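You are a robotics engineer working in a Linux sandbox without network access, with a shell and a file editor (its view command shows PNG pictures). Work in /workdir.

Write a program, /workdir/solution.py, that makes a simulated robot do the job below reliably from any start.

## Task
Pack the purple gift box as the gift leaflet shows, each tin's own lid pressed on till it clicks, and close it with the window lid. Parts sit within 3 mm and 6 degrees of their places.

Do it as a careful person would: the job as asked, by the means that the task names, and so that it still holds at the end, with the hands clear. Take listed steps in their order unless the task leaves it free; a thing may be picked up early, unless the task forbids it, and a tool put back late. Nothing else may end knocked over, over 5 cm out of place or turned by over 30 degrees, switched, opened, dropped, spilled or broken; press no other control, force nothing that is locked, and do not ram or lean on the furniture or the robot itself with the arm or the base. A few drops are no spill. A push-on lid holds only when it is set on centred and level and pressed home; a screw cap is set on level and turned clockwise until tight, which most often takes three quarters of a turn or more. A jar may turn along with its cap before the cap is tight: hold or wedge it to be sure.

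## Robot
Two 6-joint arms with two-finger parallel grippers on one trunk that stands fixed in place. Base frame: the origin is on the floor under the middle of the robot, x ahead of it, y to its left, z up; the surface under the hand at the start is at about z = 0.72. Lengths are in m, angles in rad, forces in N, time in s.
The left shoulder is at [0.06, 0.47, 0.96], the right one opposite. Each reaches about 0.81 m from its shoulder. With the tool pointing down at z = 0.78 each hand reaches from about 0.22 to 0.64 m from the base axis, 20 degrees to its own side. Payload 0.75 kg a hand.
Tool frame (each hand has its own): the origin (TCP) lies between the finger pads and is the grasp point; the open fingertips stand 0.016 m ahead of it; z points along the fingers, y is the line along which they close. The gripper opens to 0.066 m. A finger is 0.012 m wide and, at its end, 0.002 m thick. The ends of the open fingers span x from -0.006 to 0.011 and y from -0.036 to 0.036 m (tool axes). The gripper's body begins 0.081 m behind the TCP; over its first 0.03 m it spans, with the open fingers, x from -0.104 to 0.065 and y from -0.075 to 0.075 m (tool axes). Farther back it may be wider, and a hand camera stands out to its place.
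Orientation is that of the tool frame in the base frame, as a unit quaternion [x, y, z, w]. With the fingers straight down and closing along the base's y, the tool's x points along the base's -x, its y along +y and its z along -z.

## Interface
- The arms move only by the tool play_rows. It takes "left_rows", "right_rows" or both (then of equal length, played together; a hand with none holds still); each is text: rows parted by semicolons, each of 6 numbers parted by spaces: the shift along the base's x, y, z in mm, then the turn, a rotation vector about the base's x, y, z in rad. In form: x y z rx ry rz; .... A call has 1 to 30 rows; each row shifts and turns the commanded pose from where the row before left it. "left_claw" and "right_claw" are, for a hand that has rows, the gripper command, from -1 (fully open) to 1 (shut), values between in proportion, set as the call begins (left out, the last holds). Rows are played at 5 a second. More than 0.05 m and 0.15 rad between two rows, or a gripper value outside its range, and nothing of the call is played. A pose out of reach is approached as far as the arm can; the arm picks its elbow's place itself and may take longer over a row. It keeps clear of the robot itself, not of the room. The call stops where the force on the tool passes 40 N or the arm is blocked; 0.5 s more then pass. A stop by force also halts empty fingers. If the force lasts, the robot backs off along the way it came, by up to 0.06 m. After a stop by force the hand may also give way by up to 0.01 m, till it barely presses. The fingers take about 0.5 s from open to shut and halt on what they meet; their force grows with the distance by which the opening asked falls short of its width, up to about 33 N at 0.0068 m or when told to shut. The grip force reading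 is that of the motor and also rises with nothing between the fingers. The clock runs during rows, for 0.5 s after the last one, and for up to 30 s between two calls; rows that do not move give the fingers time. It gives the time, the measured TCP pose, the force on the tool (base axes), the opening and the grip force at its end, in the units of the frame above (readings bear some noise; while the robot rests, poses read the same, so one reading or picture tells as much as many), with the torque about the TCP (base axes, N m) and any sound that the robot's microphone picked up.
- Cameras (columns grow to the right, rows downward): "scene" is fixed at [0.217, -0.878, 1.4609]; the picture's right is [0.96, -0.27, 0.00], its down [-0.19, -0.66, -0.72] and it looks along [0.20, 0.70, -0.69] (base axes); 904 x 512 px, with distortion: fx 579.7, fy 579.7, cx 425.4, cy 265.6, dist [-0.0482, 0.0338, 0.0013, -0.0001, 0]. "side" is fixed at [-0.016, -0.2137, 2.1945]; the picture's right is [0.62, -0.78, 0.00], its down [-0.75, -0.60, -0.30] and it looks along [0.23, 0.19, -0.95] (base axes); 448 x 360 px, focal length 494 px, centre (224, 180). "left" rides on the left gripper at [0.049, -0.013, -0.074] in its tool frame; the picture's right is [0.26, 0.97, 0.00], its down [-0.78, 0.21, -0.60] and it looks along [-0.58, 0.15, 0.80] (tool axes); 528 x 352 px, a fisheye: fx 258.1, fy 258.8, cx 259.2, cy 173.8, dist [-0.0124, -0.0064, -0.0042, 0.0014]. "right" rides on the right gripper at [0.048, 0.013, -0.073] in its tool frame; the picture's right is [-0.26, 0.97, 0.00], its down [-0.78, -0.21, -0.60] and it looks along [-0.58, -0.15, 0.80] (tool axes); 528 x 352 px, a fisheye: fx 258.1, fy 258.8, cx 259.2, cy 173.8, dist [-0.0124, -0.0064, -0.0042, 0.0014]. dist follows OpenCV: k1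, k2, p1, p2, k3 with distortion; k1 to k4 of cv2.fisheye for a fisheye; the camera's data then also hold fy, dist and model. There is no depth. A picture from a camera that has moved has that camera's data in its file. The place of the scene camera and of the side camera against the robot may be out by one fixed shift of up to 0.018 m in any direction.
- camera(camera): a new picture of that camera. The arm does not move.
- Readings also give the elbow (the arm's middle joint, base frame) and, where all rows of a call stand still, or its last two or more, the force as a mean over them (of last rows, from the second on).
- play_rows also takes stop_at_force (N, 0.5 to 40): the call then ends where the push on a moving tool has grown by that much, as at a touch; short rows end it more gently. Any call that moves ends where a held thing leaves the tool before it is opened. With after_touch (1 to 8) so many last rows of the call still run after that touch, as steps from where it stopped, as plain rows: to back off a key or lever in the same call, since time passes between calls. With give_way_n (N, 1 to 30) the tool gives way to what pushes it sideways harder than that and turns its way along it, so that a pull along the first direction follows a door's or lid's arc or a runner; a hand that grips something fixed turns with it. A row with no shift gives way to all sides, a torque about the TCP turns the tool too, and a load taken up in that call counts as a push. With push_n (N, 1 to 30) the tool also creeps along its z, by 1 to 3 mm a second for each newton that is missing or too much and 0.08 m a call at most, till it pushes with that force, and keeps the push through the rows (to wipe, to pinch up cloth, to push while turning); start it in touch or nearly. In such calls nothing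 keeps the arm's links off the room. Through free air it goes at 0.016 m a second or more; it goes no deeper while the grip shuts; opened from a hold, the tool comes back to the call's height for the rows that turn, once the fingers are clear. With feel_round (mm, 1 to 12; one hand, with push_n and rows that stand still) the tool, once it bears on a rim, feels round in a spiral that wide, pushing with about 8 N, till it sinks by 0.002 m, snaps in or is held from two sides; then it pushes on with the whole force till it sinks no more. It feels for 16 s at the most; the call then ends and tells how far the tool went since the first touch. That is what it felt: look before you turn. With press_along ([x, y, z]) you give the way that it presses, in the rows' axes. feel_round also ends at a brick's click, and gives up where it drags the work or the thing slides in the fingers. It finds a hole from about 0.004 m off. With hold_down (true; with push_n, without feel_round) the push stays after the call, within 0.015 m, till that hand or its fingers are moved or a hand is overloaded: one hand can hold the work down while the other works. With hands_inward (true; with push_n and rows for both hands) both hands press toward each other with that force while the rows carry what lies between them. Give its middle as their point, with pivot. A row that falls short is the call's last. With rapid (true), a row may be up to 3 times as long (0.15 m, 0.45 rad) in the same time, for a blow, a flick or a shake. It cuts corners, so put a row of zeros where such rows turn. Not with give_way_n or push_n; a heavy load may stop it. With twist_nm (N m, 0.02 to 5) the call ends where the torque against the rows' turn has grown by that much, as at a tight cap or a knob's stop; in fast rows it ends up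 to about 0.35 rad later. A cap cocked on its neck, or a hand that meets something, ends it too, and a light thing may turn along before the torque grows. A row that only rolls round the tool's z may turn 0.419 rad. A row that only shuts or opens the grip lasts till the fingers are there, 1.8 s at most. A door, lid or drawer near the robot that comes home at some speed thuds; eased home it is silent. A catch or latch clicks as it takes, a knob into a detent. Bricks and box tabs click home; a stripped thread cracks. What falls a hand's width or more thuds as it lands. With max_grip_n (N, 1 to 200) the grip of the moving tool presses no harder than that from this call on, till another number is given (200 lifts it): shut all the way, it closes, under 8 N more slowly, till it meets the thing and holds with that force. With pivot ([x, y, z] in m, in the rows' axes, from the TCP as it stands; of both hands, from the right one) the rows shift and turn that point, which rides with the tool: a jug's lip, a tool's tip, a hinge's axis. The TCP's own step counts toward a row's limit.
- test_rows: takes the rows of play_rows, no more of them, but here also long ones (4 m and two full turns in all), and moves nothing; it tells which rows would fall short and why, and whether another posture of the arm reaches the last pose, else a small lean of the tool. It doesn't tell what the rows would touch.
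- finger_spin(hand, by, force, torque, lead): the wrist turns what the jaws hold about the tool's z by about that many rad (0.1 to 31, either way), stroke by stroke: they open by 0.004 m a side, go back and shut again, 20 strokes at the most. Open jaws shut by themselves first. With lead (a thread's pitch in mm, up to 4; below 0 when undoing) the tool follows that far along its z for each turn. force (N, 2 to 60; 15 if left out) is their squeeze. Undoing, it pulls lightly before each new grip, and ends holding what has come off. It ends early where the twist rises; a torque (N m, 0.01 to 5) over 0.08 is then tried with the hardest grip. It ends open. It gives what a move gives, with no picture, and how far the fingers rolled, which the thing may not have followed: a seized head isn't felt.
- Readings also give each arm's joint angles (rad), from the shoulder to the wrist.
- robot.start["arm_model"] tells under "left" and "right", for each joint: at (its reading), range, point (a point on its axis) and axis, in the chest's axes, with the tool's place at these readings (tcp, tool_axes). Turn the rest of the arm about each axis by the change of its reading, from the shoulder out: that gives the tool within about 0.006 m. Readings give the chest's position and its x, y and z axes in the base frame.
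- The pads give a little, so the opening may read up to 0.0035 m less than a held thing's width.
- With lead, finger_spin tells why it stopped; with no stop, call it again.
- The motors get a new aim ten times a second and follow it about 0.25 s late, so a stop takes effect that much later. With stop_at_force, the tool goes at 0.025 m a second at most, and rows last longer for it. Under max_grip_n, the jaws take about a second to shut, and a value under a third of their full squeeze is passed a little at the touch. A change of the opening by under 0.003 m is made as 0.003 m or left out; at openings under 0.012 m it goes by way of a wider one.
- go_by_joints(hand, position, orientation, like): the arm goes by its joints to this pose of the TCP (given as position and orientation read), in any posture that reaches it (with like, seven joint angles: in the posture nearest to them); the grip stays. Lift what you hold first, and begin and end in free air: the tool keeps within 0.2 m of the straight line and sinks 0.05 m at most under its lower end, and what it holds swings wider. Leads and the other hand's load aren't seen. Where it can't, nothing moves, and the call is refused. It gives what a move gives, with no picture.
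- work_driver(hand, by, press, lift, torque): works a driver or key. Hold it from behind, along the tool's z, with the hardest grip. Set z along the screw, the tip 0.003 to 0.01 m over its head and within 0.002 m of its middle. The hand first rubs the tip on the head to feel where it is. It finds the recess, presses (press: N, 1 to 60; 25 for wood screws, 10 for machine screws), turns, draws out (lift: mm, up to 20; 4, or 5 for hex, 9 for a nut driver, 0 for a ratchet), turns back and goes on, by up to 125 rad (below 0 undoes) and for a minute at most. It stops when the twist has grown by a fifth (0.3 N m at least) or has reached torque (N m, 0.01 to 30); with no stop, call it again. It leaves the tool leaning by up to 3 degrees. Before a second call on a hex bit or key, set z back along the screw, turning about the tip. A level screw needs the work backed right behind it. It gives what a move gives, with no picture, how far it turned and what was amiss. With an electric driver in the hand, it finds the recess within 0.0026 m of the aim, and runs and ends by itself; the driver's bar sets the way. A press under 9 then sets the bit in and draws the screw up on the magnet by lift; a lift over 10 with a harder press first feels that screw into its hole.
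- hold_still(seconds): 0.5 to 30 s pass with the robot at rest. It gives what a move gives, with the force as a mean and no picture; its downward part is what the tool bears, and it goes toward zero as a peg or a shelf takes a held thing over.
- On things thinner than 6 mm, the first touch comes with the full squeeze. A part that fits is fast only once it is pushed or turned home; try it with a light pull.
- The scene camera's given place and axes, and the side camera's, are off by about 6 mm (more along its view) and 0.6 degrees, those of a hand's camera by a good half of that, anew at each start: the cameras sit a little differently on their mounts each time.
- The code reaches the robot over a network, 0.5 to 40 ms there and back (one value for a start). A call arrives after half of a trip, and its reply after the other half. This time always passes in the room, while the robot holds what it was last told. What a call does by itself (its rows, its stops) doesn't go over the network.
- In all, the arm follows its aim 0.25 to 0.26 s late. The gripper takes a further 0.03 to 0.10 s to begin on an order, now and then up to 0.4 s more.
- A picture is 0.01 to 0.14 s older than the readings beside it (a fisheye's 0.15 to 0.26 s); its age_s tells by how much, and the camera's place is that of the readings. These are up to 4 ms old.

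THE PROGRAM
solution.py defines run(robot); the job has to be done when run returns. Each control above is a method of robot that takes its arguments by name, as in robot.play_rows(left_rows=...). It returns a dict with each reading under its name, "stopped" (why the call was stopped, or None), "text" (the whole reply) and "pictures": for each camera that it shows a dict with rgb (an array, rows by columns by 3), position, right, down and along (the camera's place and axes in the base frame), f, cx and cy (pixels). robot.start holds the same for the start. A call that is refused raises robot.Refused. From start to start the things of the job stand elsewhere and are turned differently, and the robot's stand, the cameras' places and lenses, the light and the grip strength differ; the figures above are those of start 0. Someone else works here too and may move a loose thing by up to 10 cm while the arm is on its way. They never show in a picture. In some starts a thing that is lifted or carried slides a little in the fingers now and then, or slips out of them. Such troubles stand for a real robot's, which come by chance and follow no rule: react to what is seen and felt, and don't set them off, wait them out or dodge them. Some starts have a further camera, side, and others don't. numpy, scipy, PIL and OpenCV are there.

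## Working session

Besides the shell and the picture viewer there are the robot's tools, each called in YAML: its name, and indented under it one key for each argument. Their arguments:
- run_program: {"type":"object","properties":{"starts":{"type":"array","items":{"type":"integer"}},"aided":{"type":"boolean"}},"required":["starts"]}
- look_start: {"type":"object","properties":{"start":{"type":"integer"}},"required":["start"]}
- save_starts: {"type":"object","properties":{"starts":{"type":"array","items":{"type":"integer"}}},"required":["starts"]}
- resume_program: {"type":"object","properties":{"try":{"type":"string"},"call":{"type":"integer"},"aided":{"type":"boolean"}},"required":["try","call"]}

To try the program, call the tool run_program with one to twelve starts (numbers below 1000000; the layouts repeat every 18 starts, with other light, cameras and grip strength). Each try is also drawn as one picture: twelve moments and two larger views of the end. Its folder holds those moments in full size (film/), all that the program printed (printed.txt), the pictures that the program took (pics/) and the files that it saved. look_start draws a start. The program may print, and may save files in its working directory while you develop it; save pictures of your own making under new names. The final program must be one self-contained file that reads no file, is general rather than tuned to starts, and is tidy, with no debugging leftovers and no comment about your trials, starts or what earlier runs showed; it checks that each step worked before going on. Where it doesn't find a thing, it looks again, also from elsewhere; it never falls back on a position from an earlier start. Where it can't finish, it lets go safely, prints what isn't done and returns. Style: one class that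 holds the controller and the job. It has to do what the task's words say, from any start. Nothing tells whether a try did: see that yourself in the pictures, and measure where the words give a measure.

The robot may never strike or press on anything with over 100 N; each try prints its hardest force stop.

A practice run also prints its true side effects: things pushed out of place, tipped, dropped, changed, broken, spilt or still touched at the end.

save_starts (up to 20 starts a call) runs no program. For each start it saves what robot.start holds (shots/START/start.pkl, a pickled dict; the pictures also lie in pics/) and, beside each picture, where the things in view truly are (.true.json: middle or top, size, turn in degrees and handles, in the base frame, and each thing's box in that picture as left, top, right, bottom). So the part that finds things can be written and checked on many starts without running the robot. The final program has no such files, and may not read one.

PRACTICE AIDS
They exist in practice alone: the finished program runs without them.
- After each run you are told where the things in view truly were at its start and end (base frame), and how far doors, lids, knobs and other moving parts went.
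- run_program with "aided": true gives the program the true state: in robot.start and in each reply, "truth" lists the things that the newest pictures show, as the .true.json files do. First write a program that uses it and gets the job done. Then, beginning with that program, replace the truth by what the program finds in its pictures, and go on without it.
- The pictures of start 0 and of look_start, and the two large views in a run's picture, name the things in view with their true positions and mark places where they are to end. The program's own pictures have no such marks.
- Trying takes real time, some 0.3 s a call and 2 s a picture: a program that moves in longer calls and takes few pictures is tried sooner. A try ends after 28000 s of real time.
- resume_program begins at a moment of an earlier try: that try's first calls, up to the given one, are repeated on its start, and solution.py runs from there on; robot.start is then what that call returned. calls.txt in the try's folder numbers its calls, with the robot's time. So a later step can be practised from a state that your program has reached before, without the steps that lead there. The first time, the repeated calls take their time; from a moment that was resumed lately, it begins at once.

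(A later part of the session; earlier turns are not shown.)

View /workdir/tmp/b.png

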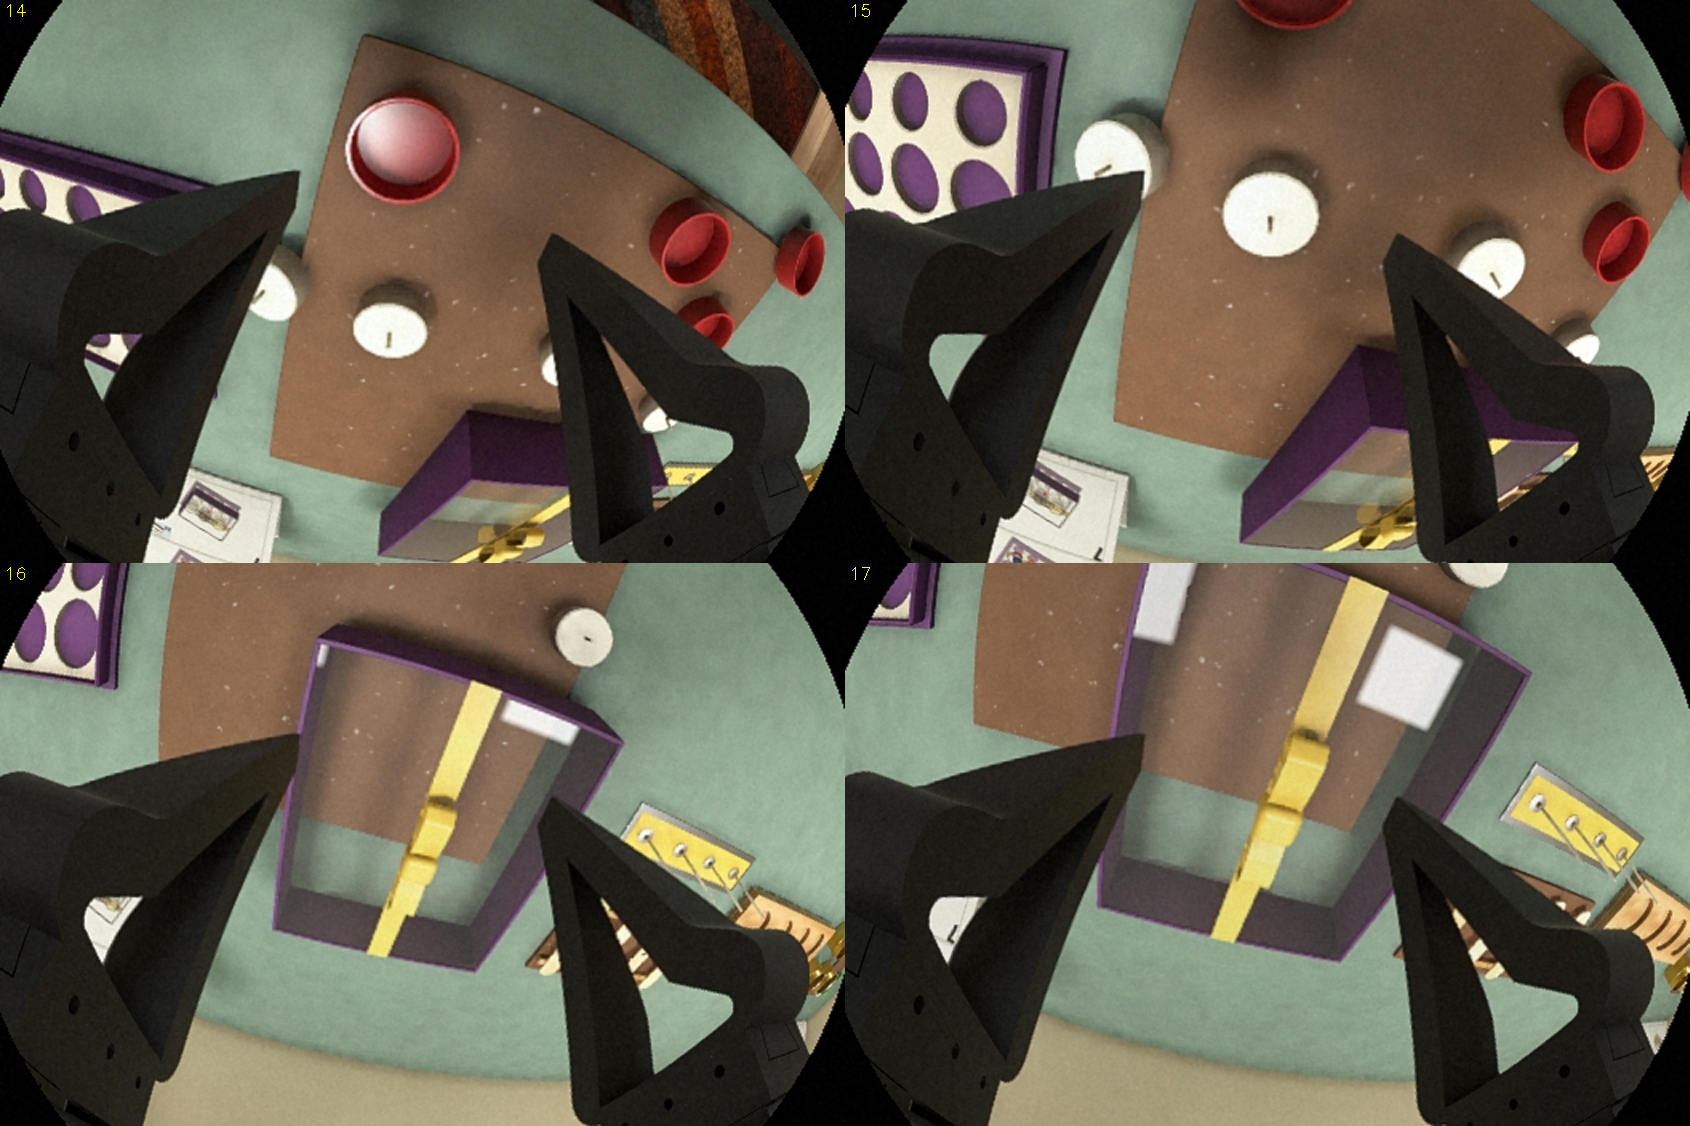

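```bash
cd /workdir; cat > tmp/geo.py <<'E'
import numpy as np, cv2
from scipy.spatial.transform import Rotation as Rot
def rv(w): return cv2.Rodrigues(np.asarray(w,float))[0]
def lg(R): return Rot.from_matrix(R).as_rotvec()
def pose(R,p):
    T=np.eye(4); T[:3,:3]=R; T[:3,3]=p; return T
def inv(T): return pose(T[:3,:3].T,-T[:3,:3].T@T[:3,3])
def app(T,P): return np.asarray(P)@T[:3,:3].T+T[:3,3]
def rz(a): return rv([0,0,a])
def campose(pic):
    R=np.column_stack([pic['right'],pic['down'],pic['along']]); u,_,v=np.linalg.svd(R)
    return pose(u@v,pic['position'])
def proj(pic,P):
    x,y,z=P[...,0],P[...,1],P[...,2]; k=pic.get('dist',np.zeros(5))
    if pic.get('model')=='fisheye':
        r=np.hypot(x,y)+1e-12; t=np.arctan2(r,z); t2=np.minimum(t*t,2.0)
        s=t*(1+t2*(k[0]+t2*(k[1]+t2*(k[2]+t2*k[3]))))/r; a,b=x*s,y*s
    else:
        z=np.maximum(z,1e-3); x,y=x/z,y/z; r2=np.minimum(x*x+y*y,1.5); s=1+r2*(k[0]+r2*(k[1]+r2*k[4]))
        a=x*s+2*k[2]*x*y+k[3]*(r2+2*x*x); b=y*s+k[2]*(r2+2*y*y)+2*k[3]*x*y
    return np.stack([pic['f']*a+pic['cx'],pic.get('fy',pic['f'])*b+pic['cy']],-1)
def rays(pic,uv):
    uv=np.asarray(uv,float).reshape(-1,1,2); K=np.array([[pic['f'],0,pic['cx']],[0,pic.get('fy',pic['f']),pic['cy']],[0,0,1]])
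    k=np.array(pic.get('dist',np.zeros(5)),float)
    n=(cv2.fisheye.undistortPoints(uv,K,k) if pic.get('model')=='fisheye' else cv2.undistortPoints(uv,K,k)).reshape(-1,2)
    d=np.c_[n,np.ones(len(n))]; return d/np.linalg.norm(d,axis=1)[:,None]
def rect(pic,T,x0,x1,y0,y1,z,res=0.001,W=None):
    xs=np.arange(x0,x1,res); ys=np.arange(y1,y0,-res)
    P=np.stack(list(np.meshgrid(xs,ys))+[np.full((len(ys),len(xs)),z)],-1)
    if W is not None: P=app(W,P)
    uv=proj(pic,app(inv(T),P)).astype(np.float32)
    return cv2.remap(pic['rgb'],uv[...,0],uv[...,1],cv2.INTER_CUBIC)
J=[0,1,3,4,5,6]
class Arm:
    def __init__(s,m):
        s.at=np.array(m['at'])[J]; s.pt=np.array(m['point'])[J]+[0,0,0.96]; s.ax=np.array(m['axis'])[J]; s.ax/=np.linalg.norm(s.ax,axis=1)[:,None]
        R=np.array(m['tool_axes']).T; u,_,v=np.linalg.svd(R); s.T0=pose(u@v,np.array(m['tcp'])+[0,0,0.96]); s.rng=np.array(m['range'])[J]
    def fk(s,q,jac=False):
        T=np.eye(4); A=[];P=[]
        for a,p,d in zip(s.ax,s.pt,q-s.at):
            A.append(T[:3,:3]@a); P.append(app(T,p)); R=rv(a*d); T=T@pose(R,p-R@p)
        T=T@s.T0
        if jac:
            A=np.array(A); return T,np.r_[np.cross(A,T[:3,3]-np.array(P)).T,A.T]
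        return T
    def ik(s,G,q):
        q=np.array(q,float)
        for _ in range(50):
            T,Jm=s.fk(q,True); e=np.r_[G[:3,3]-T[:3,3],lg(G[:3,:3]@T[:3,:3].T)]
            if np.abs(e).max()<1e-7: break
            d=np.linalg.solve(Jm.T@Jm+1e-6*np.eye(6),Jm.T@e); q+=d*min(1,0.3/np.abs(d).max())
        return q
def tool(r,h): return pose(Rot.from_quat(r[h+'_orientation']).as_matrix(),r[h+'_position'])
def joints(r,h): return np.array(r[h+'_joint angles'])[J]
E
cat tmp/geo.py > tmp/base.py; cat >> tmp/base.py <<'E'
import pickle, time
SH={'left':np.array([0.06,0.47]),'right':np.array([0.06,-0.47])}
def tilted(h,p,tilt,roll):
    d=np.array(p[:2])-SH[h]; a=np.arctan2(d[1],d[0])
    return pose(rz(a)@rv([0,-tilt,0])@rv([0,np.pi,0])@rz(roll),p)
class X:
    def __init__(s,robot):
        s.r=robot; s.last=robot.start; s.log=[]; s.moves=[]
        s.arm={h:Arm(robot.start['arm_model'][h]) for h in SH}
        s.cmd={h:tool(robot.start,h) for h in SH}
        s.qc={h:joints(robot.start,h) for h in SH}
    def goq(s,h,q,hold=0,n=None,**kw):
        A=s.arm[h]; q0=s.qc[h]; T0=s.cmd[h]; T1=A.fk(q)
        if n is None: n=max(1,int(np.ceil(max(np.linalg.norm(T1[:3,3]-T0[:3,3])/0.03,np.abs(q-q0).max()/0.09,np.linalg.norm(lg(T1[:3,:3]@T0[:3,:3].T))/0.11))))
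        rows=[]
        for i in range(1,n+1):
            T=A.fk(q0+(q-q0)*i/n); rows.append(np.r_[(T[:3,3]-T0[:3,3])*1000,lg(T[:3,:3]@T0[:3,:3].T)]); T0=T
        rows+=[np.zeros(6)]*hold
        for i in range(0,len(rows),30):
            s.last=s.r.play_rows(**{h+'_rows':';'.join(' '.join('%.5f'%v for v in r) for r in rows[i:i+30])},**kw)
        s.cmd[h]=T0; s.qc[h]=q.copy()
        s.moves.append((h,q.copy(),{k:v for k,v in s.last.items() if k not in('truth','pictures')}))
        if s.last['stopped'] or not s.last['text'].startswith('clock'): print('!!',s.last['stopped'],s.last['text'][:300])
        return s.last
    def go(s,h,T,**kw):
        return s.goq(h,s.arm[h].ik(T,s.qc[h]),**kw)
    def got(s,h,p,tilt=0,roll=0,**kw):
        q=s.qc[h].copy(); T=tilted(h,p,tilt,0); q[5]=0
        q=s.arm[h].ik(T,q); q[5]=roll
        return s.goq(h,q,**kw)
    def pic(s,c,tag=''):
        r=s.r.camera(camera=c); s.log.append((tag,c,r['pictures'][c],s.last,r.get('truth'),dict(s.qc)))
        return r
    def save(s): pickle.dump((s.r.start['arm_model'],s.log,s.moves),open('log.pkl','wb'))
E
cat tmp/base.py > solution.py; cat >> solution.py <<'E'
def run(robot):
    x=X(robot); rng=np.random.default_rng(1)
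    box=[t for t in robot.start['truth'] if 'box' in t['name']][0]['centre']
    for h,o,sg in (('right','left',1),('left','right',-1)):
        x.got(o,[0.33,0.36*sg,0.95])
        for k in range(24):
            flip=k>=12
            for _ in range(200):
                tilt=rng.uniform(0.0,0.45); roll=rng.uniform(-1.2,1.2) if not flip else rng.uniform(2.2,3.0)
                p=np.array(box)+[rng.uniform(-.1,.08),rng.uniform(-.08,.08),rng.uniform(0.085,0.16)]
                if np.linalg.norm(p[:2]-SH[h])-0.2*np.sin(tilt)<0.585: break
            x.got(h,p,tilt,roll,hold=2); x.pic(h,'box')
            if k%4==0:
                for j in range(3):
                    x.goq(h,x.qc[h]+rng.normal(0,1,6)*[.015,.025,.03,.03,.03,.03]*np.array([1,1,1,1,1,0.5]),hold=2); x.pic(h,'small')
    x.save()
E
```

```text
(no output)
```

run_program:
  starts: [1,2,13]
  aided: true

```text
start 1: the program ran to its end; ended at 179 s after 171 calls; force stops 0; side effects: none; picture: runs/004_start1/film.png
truly, at the start (base frame, m): purple gift box middle [0.425, 0.008, 0.73], turned -96.0 degrees; gold gift candle middle [0.403, -0.433, 0.739], turned -25.0 degrees; black gift candle middle [0.317, -0.439, 0.739], turned 170.0 degrees; silver gift candle middle [0.53, -0.345, 0.745], turned -90.0 degrees; red tea light cup middle [0.28, 0.436, 0.733], turned 21.0 degrees; tea light refill middle [0.341, 0.402, 0.74], turned 0.0 degrees; red tea light cup middle [0.235, 0.329, 0.732], turned -104.0 degrees; tea light refill middle [0.341, 0.331, 0.74], turned 0.0 degrees; red tea light cup middle [0.272, 0.26, 0.734], turned 0.0 degrees; tea light refill middle [0.348, 0.253, 0.74], turned -80.0 degrees; red tea light cup middle [0.253, 0.165, 0.734],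 turned 129.0 degrees; tea light refill middle [0.423, 0.171, 0.74], turned -8.0 degrees; pink wax melt middle [0.411, -0.169, 0.735], turned 60.0 degrees; green wax melt middle [0.329, -0.19, 0.735], turned -176.0 degrees; orange wax melt middle [0.581, -0.182, 0.733], turned 53.0 degrees; blue match tube middle [0.287, -0.283, 0.747], turned -148.0 degrees
truly, at the end (base frame, m): purple gift box middle [0.336, 0.003, 0.73], turned -98.0 degrees; gold gift candle middle [0.403, -0.433, 0.739], turned -25.0 degrees; black gift candle middle [0.317, -0.439, 0.739], turned 170.0 degrees; silver gift candle middle [0.53, -0.345, 0.745], turned -90.0 degrees; red tea light cup middle [0.28, 0.436, 0.733], turned 21.0 degrees; tea light refill middle [0.341, 0.402, 0.74], turned 0.0 degrees; red tea light cup middle [0.235, 0.329, 0.732], turned -104.0 degrees; tea light refill middle [0.341, 0.331, 0.74], turned 0.0 degrees; red tea light cup middle [0.272, 0.26, 0.734], turned 0.0 degrees; tea light refill middle [0.348, 0.253, 0.74], turned -80.0 degrees; red tea light cup middle [0.253, 0.165, 0.734], turned 129.0 degrees; tea light refill middle [0.423, 0.171, 0.74], turned -8.0 degrees; pink wax melt middle [0.411, -0.169, 0.735], turned 60.0 degrees; green wax melt middle [0.329, -0.19, 0.735], turned -176.0 degrees; orange wax melt middle [0.581, -0.182, 0.733], turned 53.0 degrees; blue match tube middle [0.287, -0.283, 0.747], turned -148.0 degrees

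start 2: the program ran to its end; ended at 174 s after 171 calls; force stops 0; side effects: none; picture: runs/004_start2/film.png
truly, at the start (base frame, m): purple gift box middle [0.428, -0.005, 0.73], turned 170.0 degrees; gold gift candle middle [0.36, -0.364, 0.745], turned 177.0 degrees; black gift candle middle [0.476, -0.444, 0.739], turned -65.0 degrees; silver gift candle middle [0.611, -0.395, 0.744], turned -34.0 degrees; red tea light cup middle [0.322, 0.402, 0.734], turned 0.0 degrees; tea light refill middle [0.391, 0.401, 0.74], turned 0.0 degrees; red tea light cup middle [0.322, 0.331, 0.734], turned 0.0 degrees; tea light refill middle [0.391, 0.33, 0.74], turned 0.0 degrees; red tea light cup middle [0.322, 0.26, 0.734], turned 0.0 degrees; tea light refill middle [0.391, 0.259, 0.74], turned 0.0 degrees; red tea light cup middle [0.309, 0.175, 0.734], turned 40.0 degrees; tea light refill middle [0.411, 0.187, 0.74], turned -121.0 degrees; pink wax melt middle [0.514, -0.334, 0.735], turned -35.0 degrees; green wax melt middle [0.389, -0.152, 0.735], turned -54.0 degrees; orange wax melt middle [0.541, -0.169, 0.735], turned -126.0 degrees; blue match tube middle [0.325, -0.3, 0.747], turned 24.0 degrees
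truly, at the end (base frame, m): purple gift box middle [0.428, -0.005, 0.73], turned 170.0 degrees; gold gift candle middle [0.36, -0.364, 0.745], turned 177.0 degrees; black gift candle middle [0.476, -0.444, 0.739], turned -65.0 degrees; silver gift candle middle [0.611, -0.395, 0.744], turned -34.0 degrees; red tea light cup middle [0.322, 0.402, 0.734], turned 0.0 degrees; tea light refill middle [0.391, 0.401, 0.74], turned 0.0 degrees; red tea light cup middle [0.322, 0.331, 0.734], turned 0.0 degrees; tea light refill middle [0.391, 0.33, 0.74], turned 0.0 degrees; red tea light cup middle [0.322, 0.26, 0.734], turned 0.0 degrees; tea light refill middle [0.391, 0.259, 0.74], turned 0.0 degrees; red tea light cup middle [0.309, 0.175, 0.734], turned 40.0 degrees; tea light refill middle [0.411, 0.187, 0.74], turned -121.0 degrees; pink wax melt middle [0.514, -0.334, 0.735], turned -35.0 degrees; green wax melt middle [0.389, -0.152, 0.735], turned -54.0 degrees; orange wax melt middle [0.541, -0.169, 0.735], turned -126.0 degrees; blue match tube middle [0.325, -0.3, 0.747], turned 24.0 degrees

start 13: the program ran to its end; ended at 185 s after 172 calls; force stops 0; side effects: none; picture: runs/004_start13/film.png
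truly, at the start (base frame, m): purple gift box middle [0.461, 0.012, 0.73], turned 30.0 degrees; gold gift candle middle [0.443, -0.345, 0.745], turned -90.0 degrees; black gift candle middle [0.383, -0.434, 0.739], turned -75.0 degrees; silver gift candle middle [0.554, -0.341, 0.745], turned -164.0 degrees; red tea light cup middle [0.27, 0.433, 0.734], turned -79.0 degrees; tea light refill middle [0.341, 0.402, 0.74], turned 0.0 degrees; red tea light cup middle [0.272, 0.331, 0.734], turned 0.0 degrees; tea light refill middle [0.341, 0.331, 0.74], turned 0.0 degrees; red tea light cup middle [0.272, 0.26, 0.734], turned 0.0 degrees; tea light refill middle [0.341, 0.26, 0.74], turned 0.0 degrees; red tea light cup middle [0.265, 0.165, 0.734], turned -155.0 degrees; tea light refill middle [0.341, 0.189, 0.74], turned 0.0 degrees; pink wax melt middle [0.441, -0.175, 0.735], turned 0.0 degrees; green wax melt middle [0.37, -0.174, 0.735], turned 150.0 degrees; orange wax melt middle [0.555, -0.165, 0.735], turned 87.0 degrees; blue match tube middle [0.292, -0.4, 0.744], turned 61.0 degrees
truly, at the end (base frame, m): purple gift box middle [0.461, 0.012, 0.73], turned 30.0 degrees; gold gift candle middle [0.443, -0.345, 0.745], turned -90.0 degrees; black gift candle middle [0.383, -0.434, 0.739], turned -75.0 degrees; silver gift candle middle [0.554, -0.341, 0.745], turned -164.0 degrees; red tea light cup middle [0.27, 0.433, 0.734], turned -79.0 degrees; tea light refill middle [0.341, 0.402, 0.74], turned 0.0 degrees; red tea light cup middle [0.272, 0.331, 0.734], turned 0.0 degrees; tea light refill middle [0.341, 0.331, 0.74], turned 0.0 degrees; red tea light cup middle [0.272, 0.26, 0.734], turned 0.0 degrees; tea light refill middle [0.341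, 0.26, 0.74], turned 0.0 degrees; red tea light cup middle [0.265, 0.165, 0.734], turned -155.0 degrees; tea light refill middle [0.341, 0.189, 0.74], turned 0.0 degrees; pink wax melt middle [0.441, -0.175, 0.735], turned 0.0 degrees; green wax melt middle [0.37, -0.174, 0.735], turned 150.0 degrees; orange wax melt middle [0.555, -0.165, 0.735], turned 87.0 degrees; blue match tube middle [0.292, -0.4, 0.744], turned 61.0 degrees
```

```bash
cd /workdir/tmp; cat ../runs/004_start*/printed.txt | head; python3 -c "
import pickle
from geo import *
np.set_printoptions(precision=2,suppress=True,linewidth=200)
M,L,MV=pickle.load(open('../runs/004_start1/log.pkl','rb'))
prev=None
for i,(t,c,p,r,tr,qc) in enumerate(L):
    b=[t['centre'] for t in tr if 'box' in t['name']]
    if b and b[0]!=prev: print(i,c,r['clock'],b,r[c+'_position']); prev=b[0]
print(M['right'])
A={h:Arm(M[h]) for h in M}
pq={h:A[h].at for h in M}
for h,q,r in MV[:48]:
    qr=joints(r,h); T=tool(r,h); F=A[h].fk(qr)
    q2=A[h].ik(T,qr)
    print(h[0],'dq',np.round((qr-pq[h])*1000).astype(int),'lag',np.round((q-qr)*1000).astype(int),'fkerr',(F[:3,3]-T[:3,3])*1000,'q',q[1:3], r[h+'_force'])
    pq[h]=qr
"
```

```text
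0 right 3.7 [[0.425, 0.008, 0.73]] [0.3504, 0.0776, 0.8388]
11 right 21.5 [[0.336, 0.003, 0.73]] [0.3977, 0.0157, 0.7969]
{'at': [1.08559, 0.49742, 0.0, 1.29329, -0.00017, 1.3645, 1.0835], 'range': [[-3.05433, 3.05433], [-1.81514, 1.22173], [0.0, 0.0], [0.03491, 3.10669], [-3.05433, 3.05433], [-1.8326, 2.19911], [-3.05433, 3.05433]], 'point': [[0.06, -0.47, -0.048], [0.06, -0.47, 0.0], [0.06, -0.47, 0.0], [0.1512, -0.2971, 0.2352], [0.2422, -0.1244, 0.1916], [0.2877, -0.0381, 0.1698], [0.2871, -0.0394, 0.0651]], 'axis': [[0.0, 0.0, 1.0], [-0.8846, 0.4664, 0.0], [0.0, 0.0, 0.0], [-0.8846, 0.4664, 0.0], [0.4551, 0.8633, -0.2181], [-0.8846, 0.4663, -0.0001], [-0.0062, -0.012, -0.9999]], 'slides': [False, False, False, False, False, False, False], 'tcp': [0.2865, -0.0405, -0.0299], 'tool_axes': [[-1.0, -0.0014, 0.0054], [-0.0014, 0.9999, -0.012], [-0.0054, -0.012, -0.9999]]}
l dq [ 242 -184  394    4 -209 -128] lag [ 7 -9  4 -3 -8 -7] fkerr [-0.02  0.66 -0.54] q [-0.15  2.11] [9.0, -2.9, 1.6]
r dq [  -2  459 -508    0 -190   -1] lag [  0  10 -17   0   3  -1] fkerr [-0.47  0.17  0.15] q [0.97 0.77] [-9.3, -16.7, 0.1]
r dq [ 7  0 21  5 -6  5] lag [  0  -4 -20   6  18  -5] fkerr [-0.6   0.41  0.7 ] q [0.95 0.79] [5.8, 10.0, 0.3]
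r dq [ 5  0  0 -8 16 -3] lag [  3 -22 -25  -1  20  -2] fkerr [0.25 0.06 0.46] q [0.93 0.78] [4.5, 8.6, -3.6]
r dq [  0 -10 -14  -4   2  16] lag [ -1 -32 -19   4  10   2] fkerr [0.48 0.17 0.53] q [0.91 0.77] [0.6, 0.3, -4.6]
r dq [-204 -103  335    4 -423   10] lag [ -6 -26 -14   3   7  -2] fkerr [-0.1   0.58  0.28] q [0.82 1.11] [11.4, 15.7, -3.7]
r dq [-30 -82   4   3 447  17] lag [ -1 -22 -26   0  16   1] fkerr [-0.13 -0.04 -0.39] q [0.74 1.1 ] [-0.7, -0.2, -6.3]
r dq [-112  -17   85   26 -340 -870] lag [  5 -31   1 -26  -8  14] fkerr [ 0.27 -0.12  0.07] q [0.71 1.22] [8.3, 8.2, -3.8]
r dq [ 179  164 -464  -17  490  551] lag [  2  18 -31  -9  18   8] fkerr [-0.74  1.03  0.29] q [0.93 0.72] [-12.3, -17.2, -1.8]
r dq [ -4   8  25   3 -22  12] lag [ -1  25 -30  -2  15   7] fkerr [ 0.02 -0.15  0.21] q [0.94 0.75] [-0.4, -1.5, 2.6]
r dq [ -7  26 -27  28  -2  -8] lag [ -2  21 -35  -3  16  -4] fkerr [0.   0.49 0.54] q [0.96 0.72] [-12.6, -16.2, -0.5]
r dq [ -5   0   2 -23 -31  -2] lag [ -1  22 -28  -9  14   1] fkerr [-0.09 -0.17  0.05] q [0.96 0.72] [3.0, 3.8, 3.4]
r dq [  49  -33  264  -14 -276  132] lag [  3 -21 -24  -3  16   5] fkerr [ 0.27 -0.01  0.2 ] q [0.89 0.99] [11.7, 15.6, -4.1]
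r dq [  -37  -289   377    32  -215 -1778] lag [  8 -42  32 -35 -47  31] fkerr [ 0.39 -0.39 -0.31] q [0.58 1.43] [6.7, 10.9, -3.2]
r dq [ 91   1 -33  -7 269 557] lag [ 11   7   3 -28 -12  30] fkerr [-0.46  0.19  0.45] q [0.63 1.36] [-3.8, -7.2, 0.7]
r dq [-243  348 -590   -2   99 -459] lag [  4  -8  24 -26 -40   9] fkerr [-0.27  0.03 -0.22] q [0.96 0.79] [-13.3, -12.2, 0.8]
r dq [-10   5  -9  21   4  -4] lag [  4  -9  27 -22 -43  13] fkerr [-0.12  0.19  0.59] q [0.96 0.79] [-15.5, -14.1, 0.5]
r dq [-13   9 -24  21  38 -21] lag [  6  -7  20 -23 -35  11] fkerr [ 0.75 -0.57  0.18] q [0.98 0.76] [-16.5, -14.9, 0.2]
r dq [-38   8  71 -24 -31   0] lag [  7   1  26 -29 -42  20] fkerr [ 0.07 -0.01  0.34] q [0.99 0.83] [2.9, 2.5, 3.6]
r dq [ 166 -232  456  -16 -238 -268] lag [  8 -43  29 -28 -48  16] fkerr [0.05 0.31 0.27] q [0.72 1.29] [10.5, 13.3, -3.9]
r dq [ 140  121 -386  -18  201 1703] lag [  5   9 -15 -10   6  12] fkerr [-0.1  -0.12 -0.57] q [0.89 0.86] [-10.0, -18.0, -0.4]
r dq [-91 -89 133 -13 138 445] lag [ -5 -25 -15   3  18  -1] fkerr [-0.32  0.15 -0.75] q [0.77 1.  ] [9.9, 13.0, -2.9]
r dq [  77    1   75  -23  -72 1684] lag [ -8  -5  29  26 -39 -14] fkerr [-0.4   0.17 -0.35] q [0.79 1.12] [2.6, 3.0, 4.3]
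r dq [-16   6 -58   2  23   2] lag [-10  -7  23  24 -35 -20] fkerr [0.06 0.29 0.11] q [0.79 1.05] [-9.8, -14.7, -0.4]
r dq [-7  1 16 15 56  0] lag [-13  -2  28  29 -32 -17] fkerr [0.12 0.07 0.4 ] q [0.8  1.07] [-1.6, -0.7, 3.4]
r dq [-9  0  0  4  0  2] lag [-12  -5  26  28 -33 -16] fkerr [0.34 0.24 0.8 ] q [0.79 1.07] [-1.6, -3.6, 1.6]
r dq [  56   93 -180  -21 -103  188] lag [ -6 -11  33  26 -57 -16] fkerr [ 0.28 -0.06  0.3 ] q [0.88 0.9 ] [-7.3, -13.4, 1.8]
r dq [  12 -265  386    0   21  -45] lag [-10 -41  33  26 -41 -24] fkerr [-0.09  0.17  0.12] q [0.59 1.28] [6.5, 12.0, -2.8]
r dq [  19   40   35   -4 -176 -114] lag [-10   5  18  30 -39 -25] fkerr [ 0.37 -0.08 -0.46] q [0.67 1.3 ] [1.1, 1.8, 3.4]
r dq [ -36   83 -137    0   -4 -506] lag [-11   8  -3  30 -15 -26] fkerr [0.36 0.08 0.5 ] q [0.76 1.14] [-8.6, -13.0, 0.2]
r dq [  8   0  32  49 -15   7] lag [-11 -19  20  42 -32 -27] fkerr [-0.13 -0.03  0.26] q [0.73 1.2 ] [6.2, 10.0, 0.4]
r dq [-10   0 -21  63 -35   0] lag [-11 -19   3  35 -26 -32] fkerr [ 0.16 -0.19  0.36] q [0.73 1.16] [-3.0, -3.2, -2.1]
r dq [  4   0  -9 -16  -9 -15] lag [ -7 -36   5  34 -21 -34] fkerr [-0.49  0.33  0.62] q [0.71 1.15] [2.8, 4.0, -3.2]
r dq [   5   90 -122  -87  241  654] lag [ -7  -5  20  21 -34 -12] fkerr [0.1  0.48 0.35] q [0.84 1.05] [-7.4, -12.6, 1.0]
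r dq [ -67 -325  679  -23 -580 -503] lag [-12 -24  12  44 -32 -50] fkerr [ 0.32 -0.29  0.36] q [0.49 1.72] [6.3, 9.5, -3.2]
r dq [  98  356 -768   16  650   34] lag [ -9  -2  12  28 -23 -17] fkerr [-0.14 -0.03  0.12] q [0.87 0.95] [-9.3, -16.7, 0.2]
r dq [  16    9 -108    2   33  -53] lag [ -7  -4  12  26 -20 -21] fkerr [-0.35 -0.18 -0.59] q [0.88 0.84] [-8.8, -17.2, -1.2]
r dq [-18  22 -30   7   5  -5] lag [-12 -11  31  29 -35 -17] fkerr [0.57 0.14 0.86] q [0.89 0.83] [-8.2, -13.7, -1.0]
r dq [  2   0  19 -11 -30   0] lag [-10 -29  32  26 -31 -16] fkerr [-0.06  0.71  0.82] q [0.87 0.85] [8.3, 13.5, 0.9]
r dq [  5   2 -19  14 -43  -7] lag [ -9 -37  26  30 -41 -25] fkerr [ 0.08 -0.16 -0.55] q [0.87 0.83] [-2.4, -4.8, -2.2]
r dq [ -40 -286  679  -28 -507   68] lag [-16 -31  19  44 -33 -38] fkerr [0.08 0.19 0.04] q [0.59 1.5 ] [8.1, 12.6, -2.5]
r dq [  79  143 -377    6  149   59] lag [ -7   5   3  38 -21 -32] fkerr [0.32 0.09 0.73] q [0.77 1.11] [-6.5, -14.5, -1.0]
r dq [-224   -9   23   14  347 -256] lag [-12 -33  12  24 -13 -20] fkerr [ 0.28 -0.47  0.08] q [0.72 1.14] [9.2, 12.7, -3.2]
r dq [ -499  -892   965    43   -42 -2316] lag [  5  -7  23 -19 -29   5] fkerr [0.08 0.02 0.39] q [-0.15  2.11] [8.8, 4.5, 0.7]
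l dq [  405   843  -986    18  -129 -1140] lag [  7  -3  -4 -21 -12  10] fkerr [-0.1 -0.  -0.3] q [0.7  1.12] [-11.2, 11.5, -0.8]
l dq [  6   0   0   3 -10 -21] lag [  9 -25   9 -18 -22  10] fkerr [-0.29  0.23 -0.47] q [0.68 1.13] [3.0, -2.6, -0.5]
l dq [ 0 -5 28  7 12 -7] lag [  5 -42  11 -21 -10  19] fkerr [-0.09 -0.15  0.28] q [0.66 1.16] [11.8, -11.4, -2.4]
l dq [  1 -16  16  51  -2  -1] lag [  8 -46  15 -18 -18  11] fkerr [ 0.42  0.77 -0.15] q [0.64 1.18] [10.9, -10.8, -3.6]
```

```bash
cd /workdir; cat tmp/base.py > solution.py; cat >> solution.py <<'E'
def run(robot):
    np.set_printoptions(precision=1,suppress=True,linewidth=200)
    x=X(robot); h='right'; A=x.arm[h]
    def rep(tag):
        r=x.last; T=tool(r,h); q=A.ik(T,joints(r,h)); Jm=A.fk(q,True)[1]
        tau=Jm.T@np.r_[r[h+'_force'],r[h+'_ft_torque']]
        print(tag,'lag',(x.qc[h]-q)*1000,'tau',np.round(tau*10,1),'pos',(x.cmd[h][:3,3]-T[:3,3])*1000,'t',r['clock'])
    def raw(rows,**kw):
        T=x.cmd[h].copy()
        for r in rows: T=pose(rv(r[3:])@T[:3,:3],T[:3,3]+np.array(r[:3])/1000)
        x.last=robot.play_rows(right_rows=';'.join(' '.join('%.5f'%v for v in r) for r in rows),**kw)
        x.cmd[h]=T; x.qc[h]=A.ik(T,x.qc[h])
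    print(robot.test_rows(right_rows='10 0 0 0 0 0; 500 0 0 0 0 0')['text'])
    print(robot.test_rows(right_rows='10 0 0 0 0 0')['text'])
    rep('start')
    x.go(h,pose(x.cmd[h][:3,:3],[0.42,-0.25,0.86])); rep('go')
    for i in range(3): raw([[0,0,0,0,0,0]]*3); rep('hold')
    for i in range(10): raw([[0,0,3,0,0,0]]); rep('up3')
    for i in range(10): raw([[0,0,-3,0,0,0]]); rep('down3')
    for i in range(6): raw([[-1,2,0,0,0,0]]); rep('side')
    for i in range(6): raw([[1,-2,0,0,0,0]]); rep('sideb')
    for i in range(2):
        raw([[0,0,0,0,0,0.1]]*15); rep('roll+')
        raw([[0,0,0,0,0,-0.1]]*15); rep('roll-')
    for i in range(2):
        raw([[0,0,0,0.012,0.013,0.1]]*15); rep('mix+')
        raw([[0,0,0,-0.012,-0.013,-0.1]]*15); rep('mix-')
    for i in range(2):
        raw([[0,0,0,0.0,0.0,0.1]]*10+[[0,0,0,0.0,0.1,0.0]]*3); rep('seq+')
        raw([[0,0,0,0.0,-0.1,0.0]]*3+[[0,0,0,0.0,0.0,-0.1]]*10); rep('seq-')
    for i in range(2):
        raw([[0,0,40,0,0,0]]*3); rep('fastup')
        raw([[0,0,-40,0,0,0]]*3); rep('fastdown')
    T=x.cmd[h]; q=x.qc[h]
    x.last=robot.go_by_joints(hand=h,position=list(T[:3,3]),orientation=list(Rot.from_matrix(T[:3,:3]).as_quat()),like=list(np.insert(q,2,0))); rep('gbj'); print(x.last['text'][:200])
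    raw([[0,0,0,0,0,0]]); rep('hold')
    raw([[0,0,10,0,0,0]]); rep('up10')
    raw([[0,0,10,0,0,0]]); rep('up10')
E
```

```text
(no output)
```

run_program:
  starts: [0]

```text
start 0: the program ran to its end; ended at 79 s after 58 calls; force stops 0; side effects: none; picture: runs/005_start0/film.png
truly, at the start (base frame, m): purple gift box middle [0.42, -0.05, 0.73], turned -90.0 degrees; gold gift candle middle [0.443, -0.395, 0.745], turned -90.0 degrees; black gift candle middle [0.319, -0.49, 0.739], turned -24.0 degrees; silver gift candle middle [0.548, -0.405, 0.745], turned 174.0 degrees; red tea light cup middle [0.244, 0.38, 0.734], turned 129.0 degrees; tea light refill middle [0.386, 0.367, 0.74], turned -26.0 degrees; red tea light cup middle [0.272, 0.281, 0.734], turned 0.0 degrees; tea light refill middle [0.359, 0.261, 0.74], turned 125.0 degrees; red tea light cup middle [0.316, 0.335, 0.734], turned -179.0 degrees; tea light refill middle [0.369, 0.161, 0.74], turned 92.0 degrees; red tea light cup middle [0.283, 0.139, 0.734], turned -111.0 degrees; tea light refill middle [0.369, 0.098, 0.737], turned 106.0 degrees; pink wax melt middle [0.441, -0.225, 0.735], turned 0.0 degrees; green wax melt middle [0.35, -0.199, 0.735], turned -180.0 degrees; orange wax melt middle [0.611, -0.232, 0.73], turned 97.0 degrees; blue match tube middle [0.271, -0.274, 0.747], turned -26.0 degrees
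truly, at the end (base frame, m): purple gift box middle [0.42, -0.05, 0.73], turned -90.0 degrees; gold gift candle middle [0.443, -0.395, 0.745], turned -90.0 degrees; black gift candle middle [0.319, -0.49, 0.739], turned -24.0 degrees; silver gift candle middle [0.548, -0.405, 0.745], turned 174.0 degrees; red tea light cup middle [0.244, 0.38, 0.734], turned 129.0 degrees; tea light refill middle [0.386, 0.367, 0.74], turned -26.0 degrees; red tea light cup middle [0.272, 0.281, 0.734], turned 0.0 degrees; tea light refill middle [0.359, 0.261, 0.74], turned 125.0 degrees; red tea light cup middle [0.316, 0.335, 0.734], turned -179.0 degrees; tea light refill middle [0.369, 0.161, 0.74], turned 92.0 degrees; red tea light cup middle [0.283, 0.139, 0.734], turned -111.0 degrees; tea light refill middle [0.369, 0.098, 0.737], turned 106.0 degrees; pink wax melt middle [0.441, -0.225, 0.735], turned 0.0 degrees; green wax melt middle [0.35, -0.199, 0.735], turned -180.0 degrees; orange wax melt middle [0.611, -0.232, 0.73], turned 97.0 degrees; blue match tube middle [0.271, -0.274, 0.747], turned -26.0 degrees
 0. ] pos [ 2.4  0.1 -7.4] t 29.8
roll+ lag [  9.2   8.8  10.3 -28.  -42.6  16.7] tau [-2.5  3.3 31.6 -0.5 17.7  0.3] pos [ 3.9  1.3 -6.4] t 33.4
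roll- lag [  5.7  19.2  -7.4 -11.8  -5.5  15.7] tau [ -3.   -7.9 -12.   -0.4  -3.2   0. ] pos [ 1.4  1.3 -6.2] t 37.0
roll+ lag [ 10.3   9.6   7.9 -27.2 -34.8  17.4] tau [-0.8  1.4 16.8  0.5  8.8  0.4] pos [ 2.9  1.4 -6.1] t 40.5
roll- lag [  6.1  19.1  -9.6 -15.8  -1.2  16.1] tau [-1.1 -0.3  1.8 -0.5  0.2 -0.1] pos [ 1.6  0.8 -5.6] t 44.1
mix+ lag [  9.8   5.   10.4 -22.  -39.6   8.2] tau [ 3.   9.1 37.8 -1.1 21.   0.2] pos [ 3.1  1.3 -6.6] t 47.8
mix- lag [ 11.3  -8.5  -5.2 -18.4  -9.3  24.7] tau [ -3.2   7.  -29.9  -0.6 -21.2   0.1] pos [3.1 3.7 4.8] t 51.4
mix+ lag [ 11.8   5.1  10.5 -19.5 -39.4   9.3] tau [ 2.1 10.1 35.4 -1.5 18.6  0.2] pos [ 2.4  2.4 -6.6] t 54.9
mix- lag [  9.4  -8.5  -7.4 -17.3  -5.3  22.3] tau [ -1.3   1.3 -35.5  -0.3 -22.4  -0.4] pos [3.4 3.2 5.4] t 58.5
seq+ lag [  5.5  18.   -9.  -15.  -15.5  10.2] tau [ 8.   7.7 35.2  0.3 20.7  0.1] pos [ 3.7  1.2 -6.8] t 61.6
seq- lag [  6.4  -9.2  -7.4 -14.1  -3.9  21.7] tau [  3.2   7.1 -19.3   0.6 -16.   -0.4] pos [3.6 2.5 5.7] t 64.8
seq+ lag [  7.   14.4  -4.  -16.6 -20.8   9. ] tau [ 6.9  6.5 32.5 -0.2 19.2  0.4] pos [ 3.3  1.3 -6.7] t 67.9
seq- lag [  5.4  -7.6  -8.5 -16.2  -3.4  17.8] tau [ -1.8   4.3 -26.1  -1.2 -17.8  -0.7] pos [4.1 1.9 5.3] t 71.2
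fastup lag [  4.6 -15.  -13.  -10.2   3.8   8.5] tau [ 0.4 18.8 12.4  0.2 -2.3 -0.2] pos [ 2.1  1.2 10.1] t 72.4
fastdown lag [  5.5  31.1  -7.8 -10.9  -8.1  11. ] tau [ -0.1 -17.2 -11.8  -0.    0.9  -0.1] pos [  1.    1.1 -11.1] t 73.5
fastup lag [  3.8 -17.1 -11.   -9.2   5.5   5.5] tau [-1.7 23.2 13.2 -0.3 -3.9 -0.1] pos [ 1.4  0.6 10.4] t 74.7
fastdown lag [  5.4  28.5   1.5 -10.9 -14.7   8.9] tau [ -1.7 -16.5 -17.1   0.2  -3.    0.4] pos [ -0.4   0.2 -12.4] t 75.8
gbj lag [ 1.1 -1.1 -1.8  3.5 -3.7 -4.6] tau [ -5.7 -13.7  -5.2  -2.4   4.4  -0.1] pos [0.7 1.7 0.9] t 76.6
clock: 76.6
left_position: [0.4596, 0.3856, 0.9937]
left_orientation: [0.001, 1.0, 0.001, -0.008]
left_force: [-3.1, 0.8, -1.8]
left_ft_torque: [-0.05, -0.25, 0.0]
left_opening: 0.066
left_grasp_force
hold lag [ 0.9 -2.3 -2.2  4.7 -0.4 -5.5] tau [ -2.9 -22.5 -17.7  -0.4  -0.5   0.2] pos [0.3 1.6 1.5] t 77.3
up10 lag [  0.8 -19.8 -12.5   3.6   6.9  -5.1] tau [ 2.1 16.8 25.6  1.2  8.3  0. ] pos [ 3.7  3.4 11.5] t 78.1
up10 lag [  1.  -35.4 -13.1   3.    7.   -2.7] tau [-1.3 23.  17.5  0.3 -0.   0.2] pos [ 4.9  4.1 18.2] t 78.8
```

```bash
cd /workdir; head -n 50 $(ls -d runs/* | tail -1)/printed.txt
```

```text
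right hand would fall short: row 2 (row 2: the arm is stretched; short by 0.411 m and 0.0 rad; no clear posture reaches the last pose from here)
every row is in reach
start lag [ 0.   0.5 -0.2 -2.3 -0.5  0.7] tau [-1.9  4.1  2.4 -0.5 -0.   0.3] pos [0. 0. 0.] t 0.0
go lag [-2.8 -9.1 -4.7 -8.3 -5.3  3.4] tau [  1.6   1.  -34.6   0.2 -22.   -0.3] pos [ 4.5 -0.3  5. ] t 2.6
hold lag [-0.9 -7.6 -8.5 -9.  -0.3  5.7] tau [  1.2  -1.4 -34.5  -0.2 -20.5  -0.2] pos [4.3 0.4 5.3] t 3.8
hold lag [-0.9 -7.6 -8.5 -9.  -0.3  5.7] tau [  3.2   5.5 -31.6   0.8 -21.6   0. ] pos [4.3 0.4 5.3] t 4.9
hold lag [-0.9 -7.6 -8.5 -9.  -0.3  5.7] tau [  2.5   3.4 -28.5   0.4 -18.5  -0.1] pos [4.3 0.4 5.3] t 6.0
up3 lag [ -1.1  -8.3 -11.1  -8.5   7.4   5.3] tau [  2.8   6.6 -22.    0.6 -18.6  -0.4] pos [3.8 0.1 6.3] t 6.8
up3 lag [  0.8  -8.  -14.2  -9.6   8.6   7.6] tau [  3.9   9.  -17.    1.  -17.5  -0.2] pos [4.2 1.  7. ] t 7.5
up3 lag [ -0.   -7.1 -18.8  -8.8   9.5   6.3] tau [  3.6  17.3  -1.4   1.1 -10.4  -0.1] pos [5.4 1.5 7.8] t 8.3
up3 lag [  0.7  -7.4 -22.2  -9.2   8.8   7.2] tau [ 3.1 24.6 14.1  1.1 -2.8  0.1] pos [6.4 2.4 8.8] t 9.0
up3 lag [  0.8  -8.5 -20.4 -10.3   6.4   7.8] tau [ 2.6 26.  14.2  0.3 -3.7  0. ] pos [6.4 2.2 8.8] t 9.8
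up3 lag [  0.9  -9.6 -18.8 -10.3   5.9   7.8] tau [ 3.3 25.8 13.9  0.8 -3.7  0. ] pos [6.  2.  8.9] t 10.5
up3 lag [  0.6  -6.1 -21.7  -9.1   7.    6.9] tau [ 2.6 20.5  7.1  0.6 -6.5  0. ] pos [6.3 2.3 8.2] t 11.3
up3 lag [  0.1  -9.2 -20.4  -9.    8.8   6.3] tau [-1.2 23.6 15.5 -1.5 -1.8 -0.4] pos [5.9 1.8 9.2] t 12.0
up3 lag [  0.7  -7.9 -21.  -10.1   6.3   7.3] tau [ 3.4 22.2 13.2  1.  -2.9  0. ] pos [6.3 2.1 8.8] t 12.7
up3 lag [  0.9  -7.  -22.7 -10.1   7.1   7.4] tau [ 3.9 24.9 12.2  0.8 -4.7 -0.4] pos [6.5 2.3 8.9] t 13.5
down3 lag [  0.4  -2.  -17.8  -9.   -1.    6.4] tau [ 4.5  8.8 -8.5  1.  -7.2 -0.3] pos [6.2 2.1 5.5] t 14.2
down3 lag [  1.1   3.3 -15.1 -10.    1.    7.6] tau [  0.8   4.8 -17.1   0.1 -11.6   0.1] pos [4.7 1.3 2.6] t 15.0
down3 lag [ 0.4  6.4 -8.7 -8.5 -2.4  6.3] tau [  0.4  -3.2 -23.7  -0.  -12.7   0.1] pos [ 3.2  0.4 -0.4] t 15.7
down3 lag [  2.3  10.8  -9.3 -10.   -0.7   9. ] tau [  0.3  -9.5 -28.6  -0.2 -13.3  -0.1] pos [ 2.5  0.6 -2.1] t 16.5
down3 lag [ 1.7 15.8 -8.2 -9.6 -2.3  8.3] tau [  2.3 -10.1 -23.5   0.3  -9.9  -0.1] pos [ 2.2  0.2 -4.5] t 17.2
down3 lag [  1.8  20.8 -11.8  -8.5  -2.1   7.9] tau [  1.1 -13.  -20.8  -0.   -6.4   0. ] pos [ 2.7  0.8 -5.7] t 17.9
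down3 lag [  2.9  26.  -10.6 -10.8  -0.2  10.2] tau [  4.  -14.9 -18.8   1.1  -4.1   0. ] pos [ 1.6  0.2 -8.2] t 18.7
down3 lag [  2.1  30.9 -14.6 -10.4   3.4   9.3] tau [ -0.5 -17.3 -15.2  -0.6  -1.    0.2] pos [ 1.9  0.1 -9.2] t 19.4
down3 lag [  2.4  31.7 -11.8 -10.5  -0.3   9.7] tau [ -1.9 -15.8 -15.3  -1.5  -1.6  -0.4] pos [  1.5  -0.  -10.3] t 20.2
down3 lag [  2.2  33.9 -14.2  -9.3   1.7   9. ] tau [  5.9 -15.7 -15.3   1.5  -1.8  -0.3] pos [  1.6   0.2 -10.6] t 20.9
side lag [  7.3  32.  -15.1 -10.4   2.7  14.6] tau [ -4.2 -11.4  -3.5  -2.9   3.9  -0.7] pos [ 0.8  2.  -9.6] t 21.6
side lag [  8.5  30.4 -15.5  -9.6   2.1  13.4] tau [ 0.2 -7.3  4.  -0.9  6.6 -0.5] pos [ 0.8  2.8 -8.8] t 22.4
side lag [  6.1  30.6 -16.   -9.5   2.4  10.9] tau [  0.5 -10.    2.8  -0.7   8.   -0.3] pos [ 1.4  2.  -8.8] t 23.1
side lag [  6.2  31.8 -18.   -9.3   3.2  11. ] tau [-1.8 -7.6  3.7 -1.9  6.3 -0.8] pos [ 1.7  2.3 -8.8] t 23.9
side lag [  6.8  30.9 -18.4 -10.5   2.9  12.2] tau [-1.  -4.9 19.  -1.3 15.3 -0.5] pos [ 1.9  2.5 -8.3] t 24.6
side lag [  7.7  29.  -18.4  -9.7   2.1  12.6] tau [-1.7  3.4 27.4 -1.4 17.2 -0.5] pos [ 1.9  3.1 -7.5] t 25.4
sideb lag [  1.5  28.3 -17.7  -9.8   2.    8.5] tau [ 1.4 -1.5 16.3  0.3 12.2  0.2] pos [ 3.2  0.8 -7.4] t 26.1
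sideb lag [ -0.2  27.2 -16.2  -9.9   1.6   6.8] tau [ 5.9  2.  16.1  2.1 10.7  0. ] pos [ 3.3 -0.  -7.3] t 26.9
sideb lag [  0.3  26.7 -15.7 -10.    1.6   7.4] tau [ 3.3 -2.5  3.8  0.7  5.1 -0.2] pos [ 3.1  0.1 -7.2] t 27.6
sideb lag [ -0.3  26.8 -15.1 -10.    0.9   6.8] tau [ 1.2 -2.1  8.9 -0.2  8.5 -0.2] pos [ 3.2 -0.2 -7.4] t 28.3
sideb lag [  1.2  26.4 -14.9 -10.1   1.    8.4] tau [ 5.1 -7.7  1.6  1.3  5.7 -0.6] pos [ 2.8  0.3 -7.3] t 29.1
sideb lag [  1.4  25.3 -12.7 -10.2  -0.2   8.6] tau [ 1.3 -8.1 -1.   0.3  4.   0. ] pos [ 2.4  0.1 -7.4] t 29.8
roll+ lag [  9.2   8.8  10.3 -28.  -42.6  16.7] tau [-2.5  3.3 31.6 -0.5 17.7  0.3] pos [ 3.9  1.3 -6.4] t 33.4
roll- lag [  5.7  19.2  -7.4 -11.8  -5.5  15.7] tau [ -3.   -7.9 -12.   -0.4  -3.2   0. ] pos [ 1.4  1.3 -6.2] t 37.0
roll+ lag [ 10.3   9.6   7.9 -27.2 -34.8  17.4] tau [-0.8  1.4 16.8  0.5  8.8  0.4] pos [ 2.9  1.4 -6.1] t 40.5
roll- lag [  6.1  19.1  -9.6 -15.8  -1.2  16.1] tau [-1.1 -0.3  1.8 -0.5  0.2 -0.1] pos [ 1.6  0.8 -5.6] t 44.1
mix+ lag [  9.8   5.   10.4 -22.  -39.6   8.2] tau [ 3.   9.1 37.8 -1.1 21.   0.2] pos [ 3.1  1.3 -6.6] t 47.8
mix- lag [ 11.3  -8.5  -5.2 -18.4  -9.3  24.7] tau [ -3.2   7.  -29.9  -0.6 -21.2   0.1] pos [3.1 3.7 4.8] t 51.4
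mix+ lag [ 11.8   5.1  10.5 -19.5 -39.4   9.3] tau [ 2.1 10.1 35.4 -1.5 18.6  0.2] pos [ 2.4  2.4 -6.6] t 54.9
mix- lag [  9.4  -8.5  -7.4 -17.3  -5.3  22.3] tau [ -1.3   1.3 -35.5  -0.3 -22.4  -0.4] pos [3.4 3.2 5.4] t 58.5
seq+ lag [  5.5  18.   -9.  -15.  -15.5  10.2] tau [ 8.   7.7 35.2  0.3 20.7  0.1] pos [ 3.7  1.2 -6.8] t 61.6
seq- lag [  6.4  -9.2  -7.4 -14.1  -3.9  21.7] tau [  3.2   7.1 -19.3   0.6 -16.   -0.4] pos [3.6 2.5 5.7] t 64.8
seq+ lag [  7.   14.4  -4.  -16.6 -20.8   9. ] tau [ 6.9  6.5 32.5 -0.2 19.2  0.4] pos [ 3.3  1.3 -6.7] t 67.9
```

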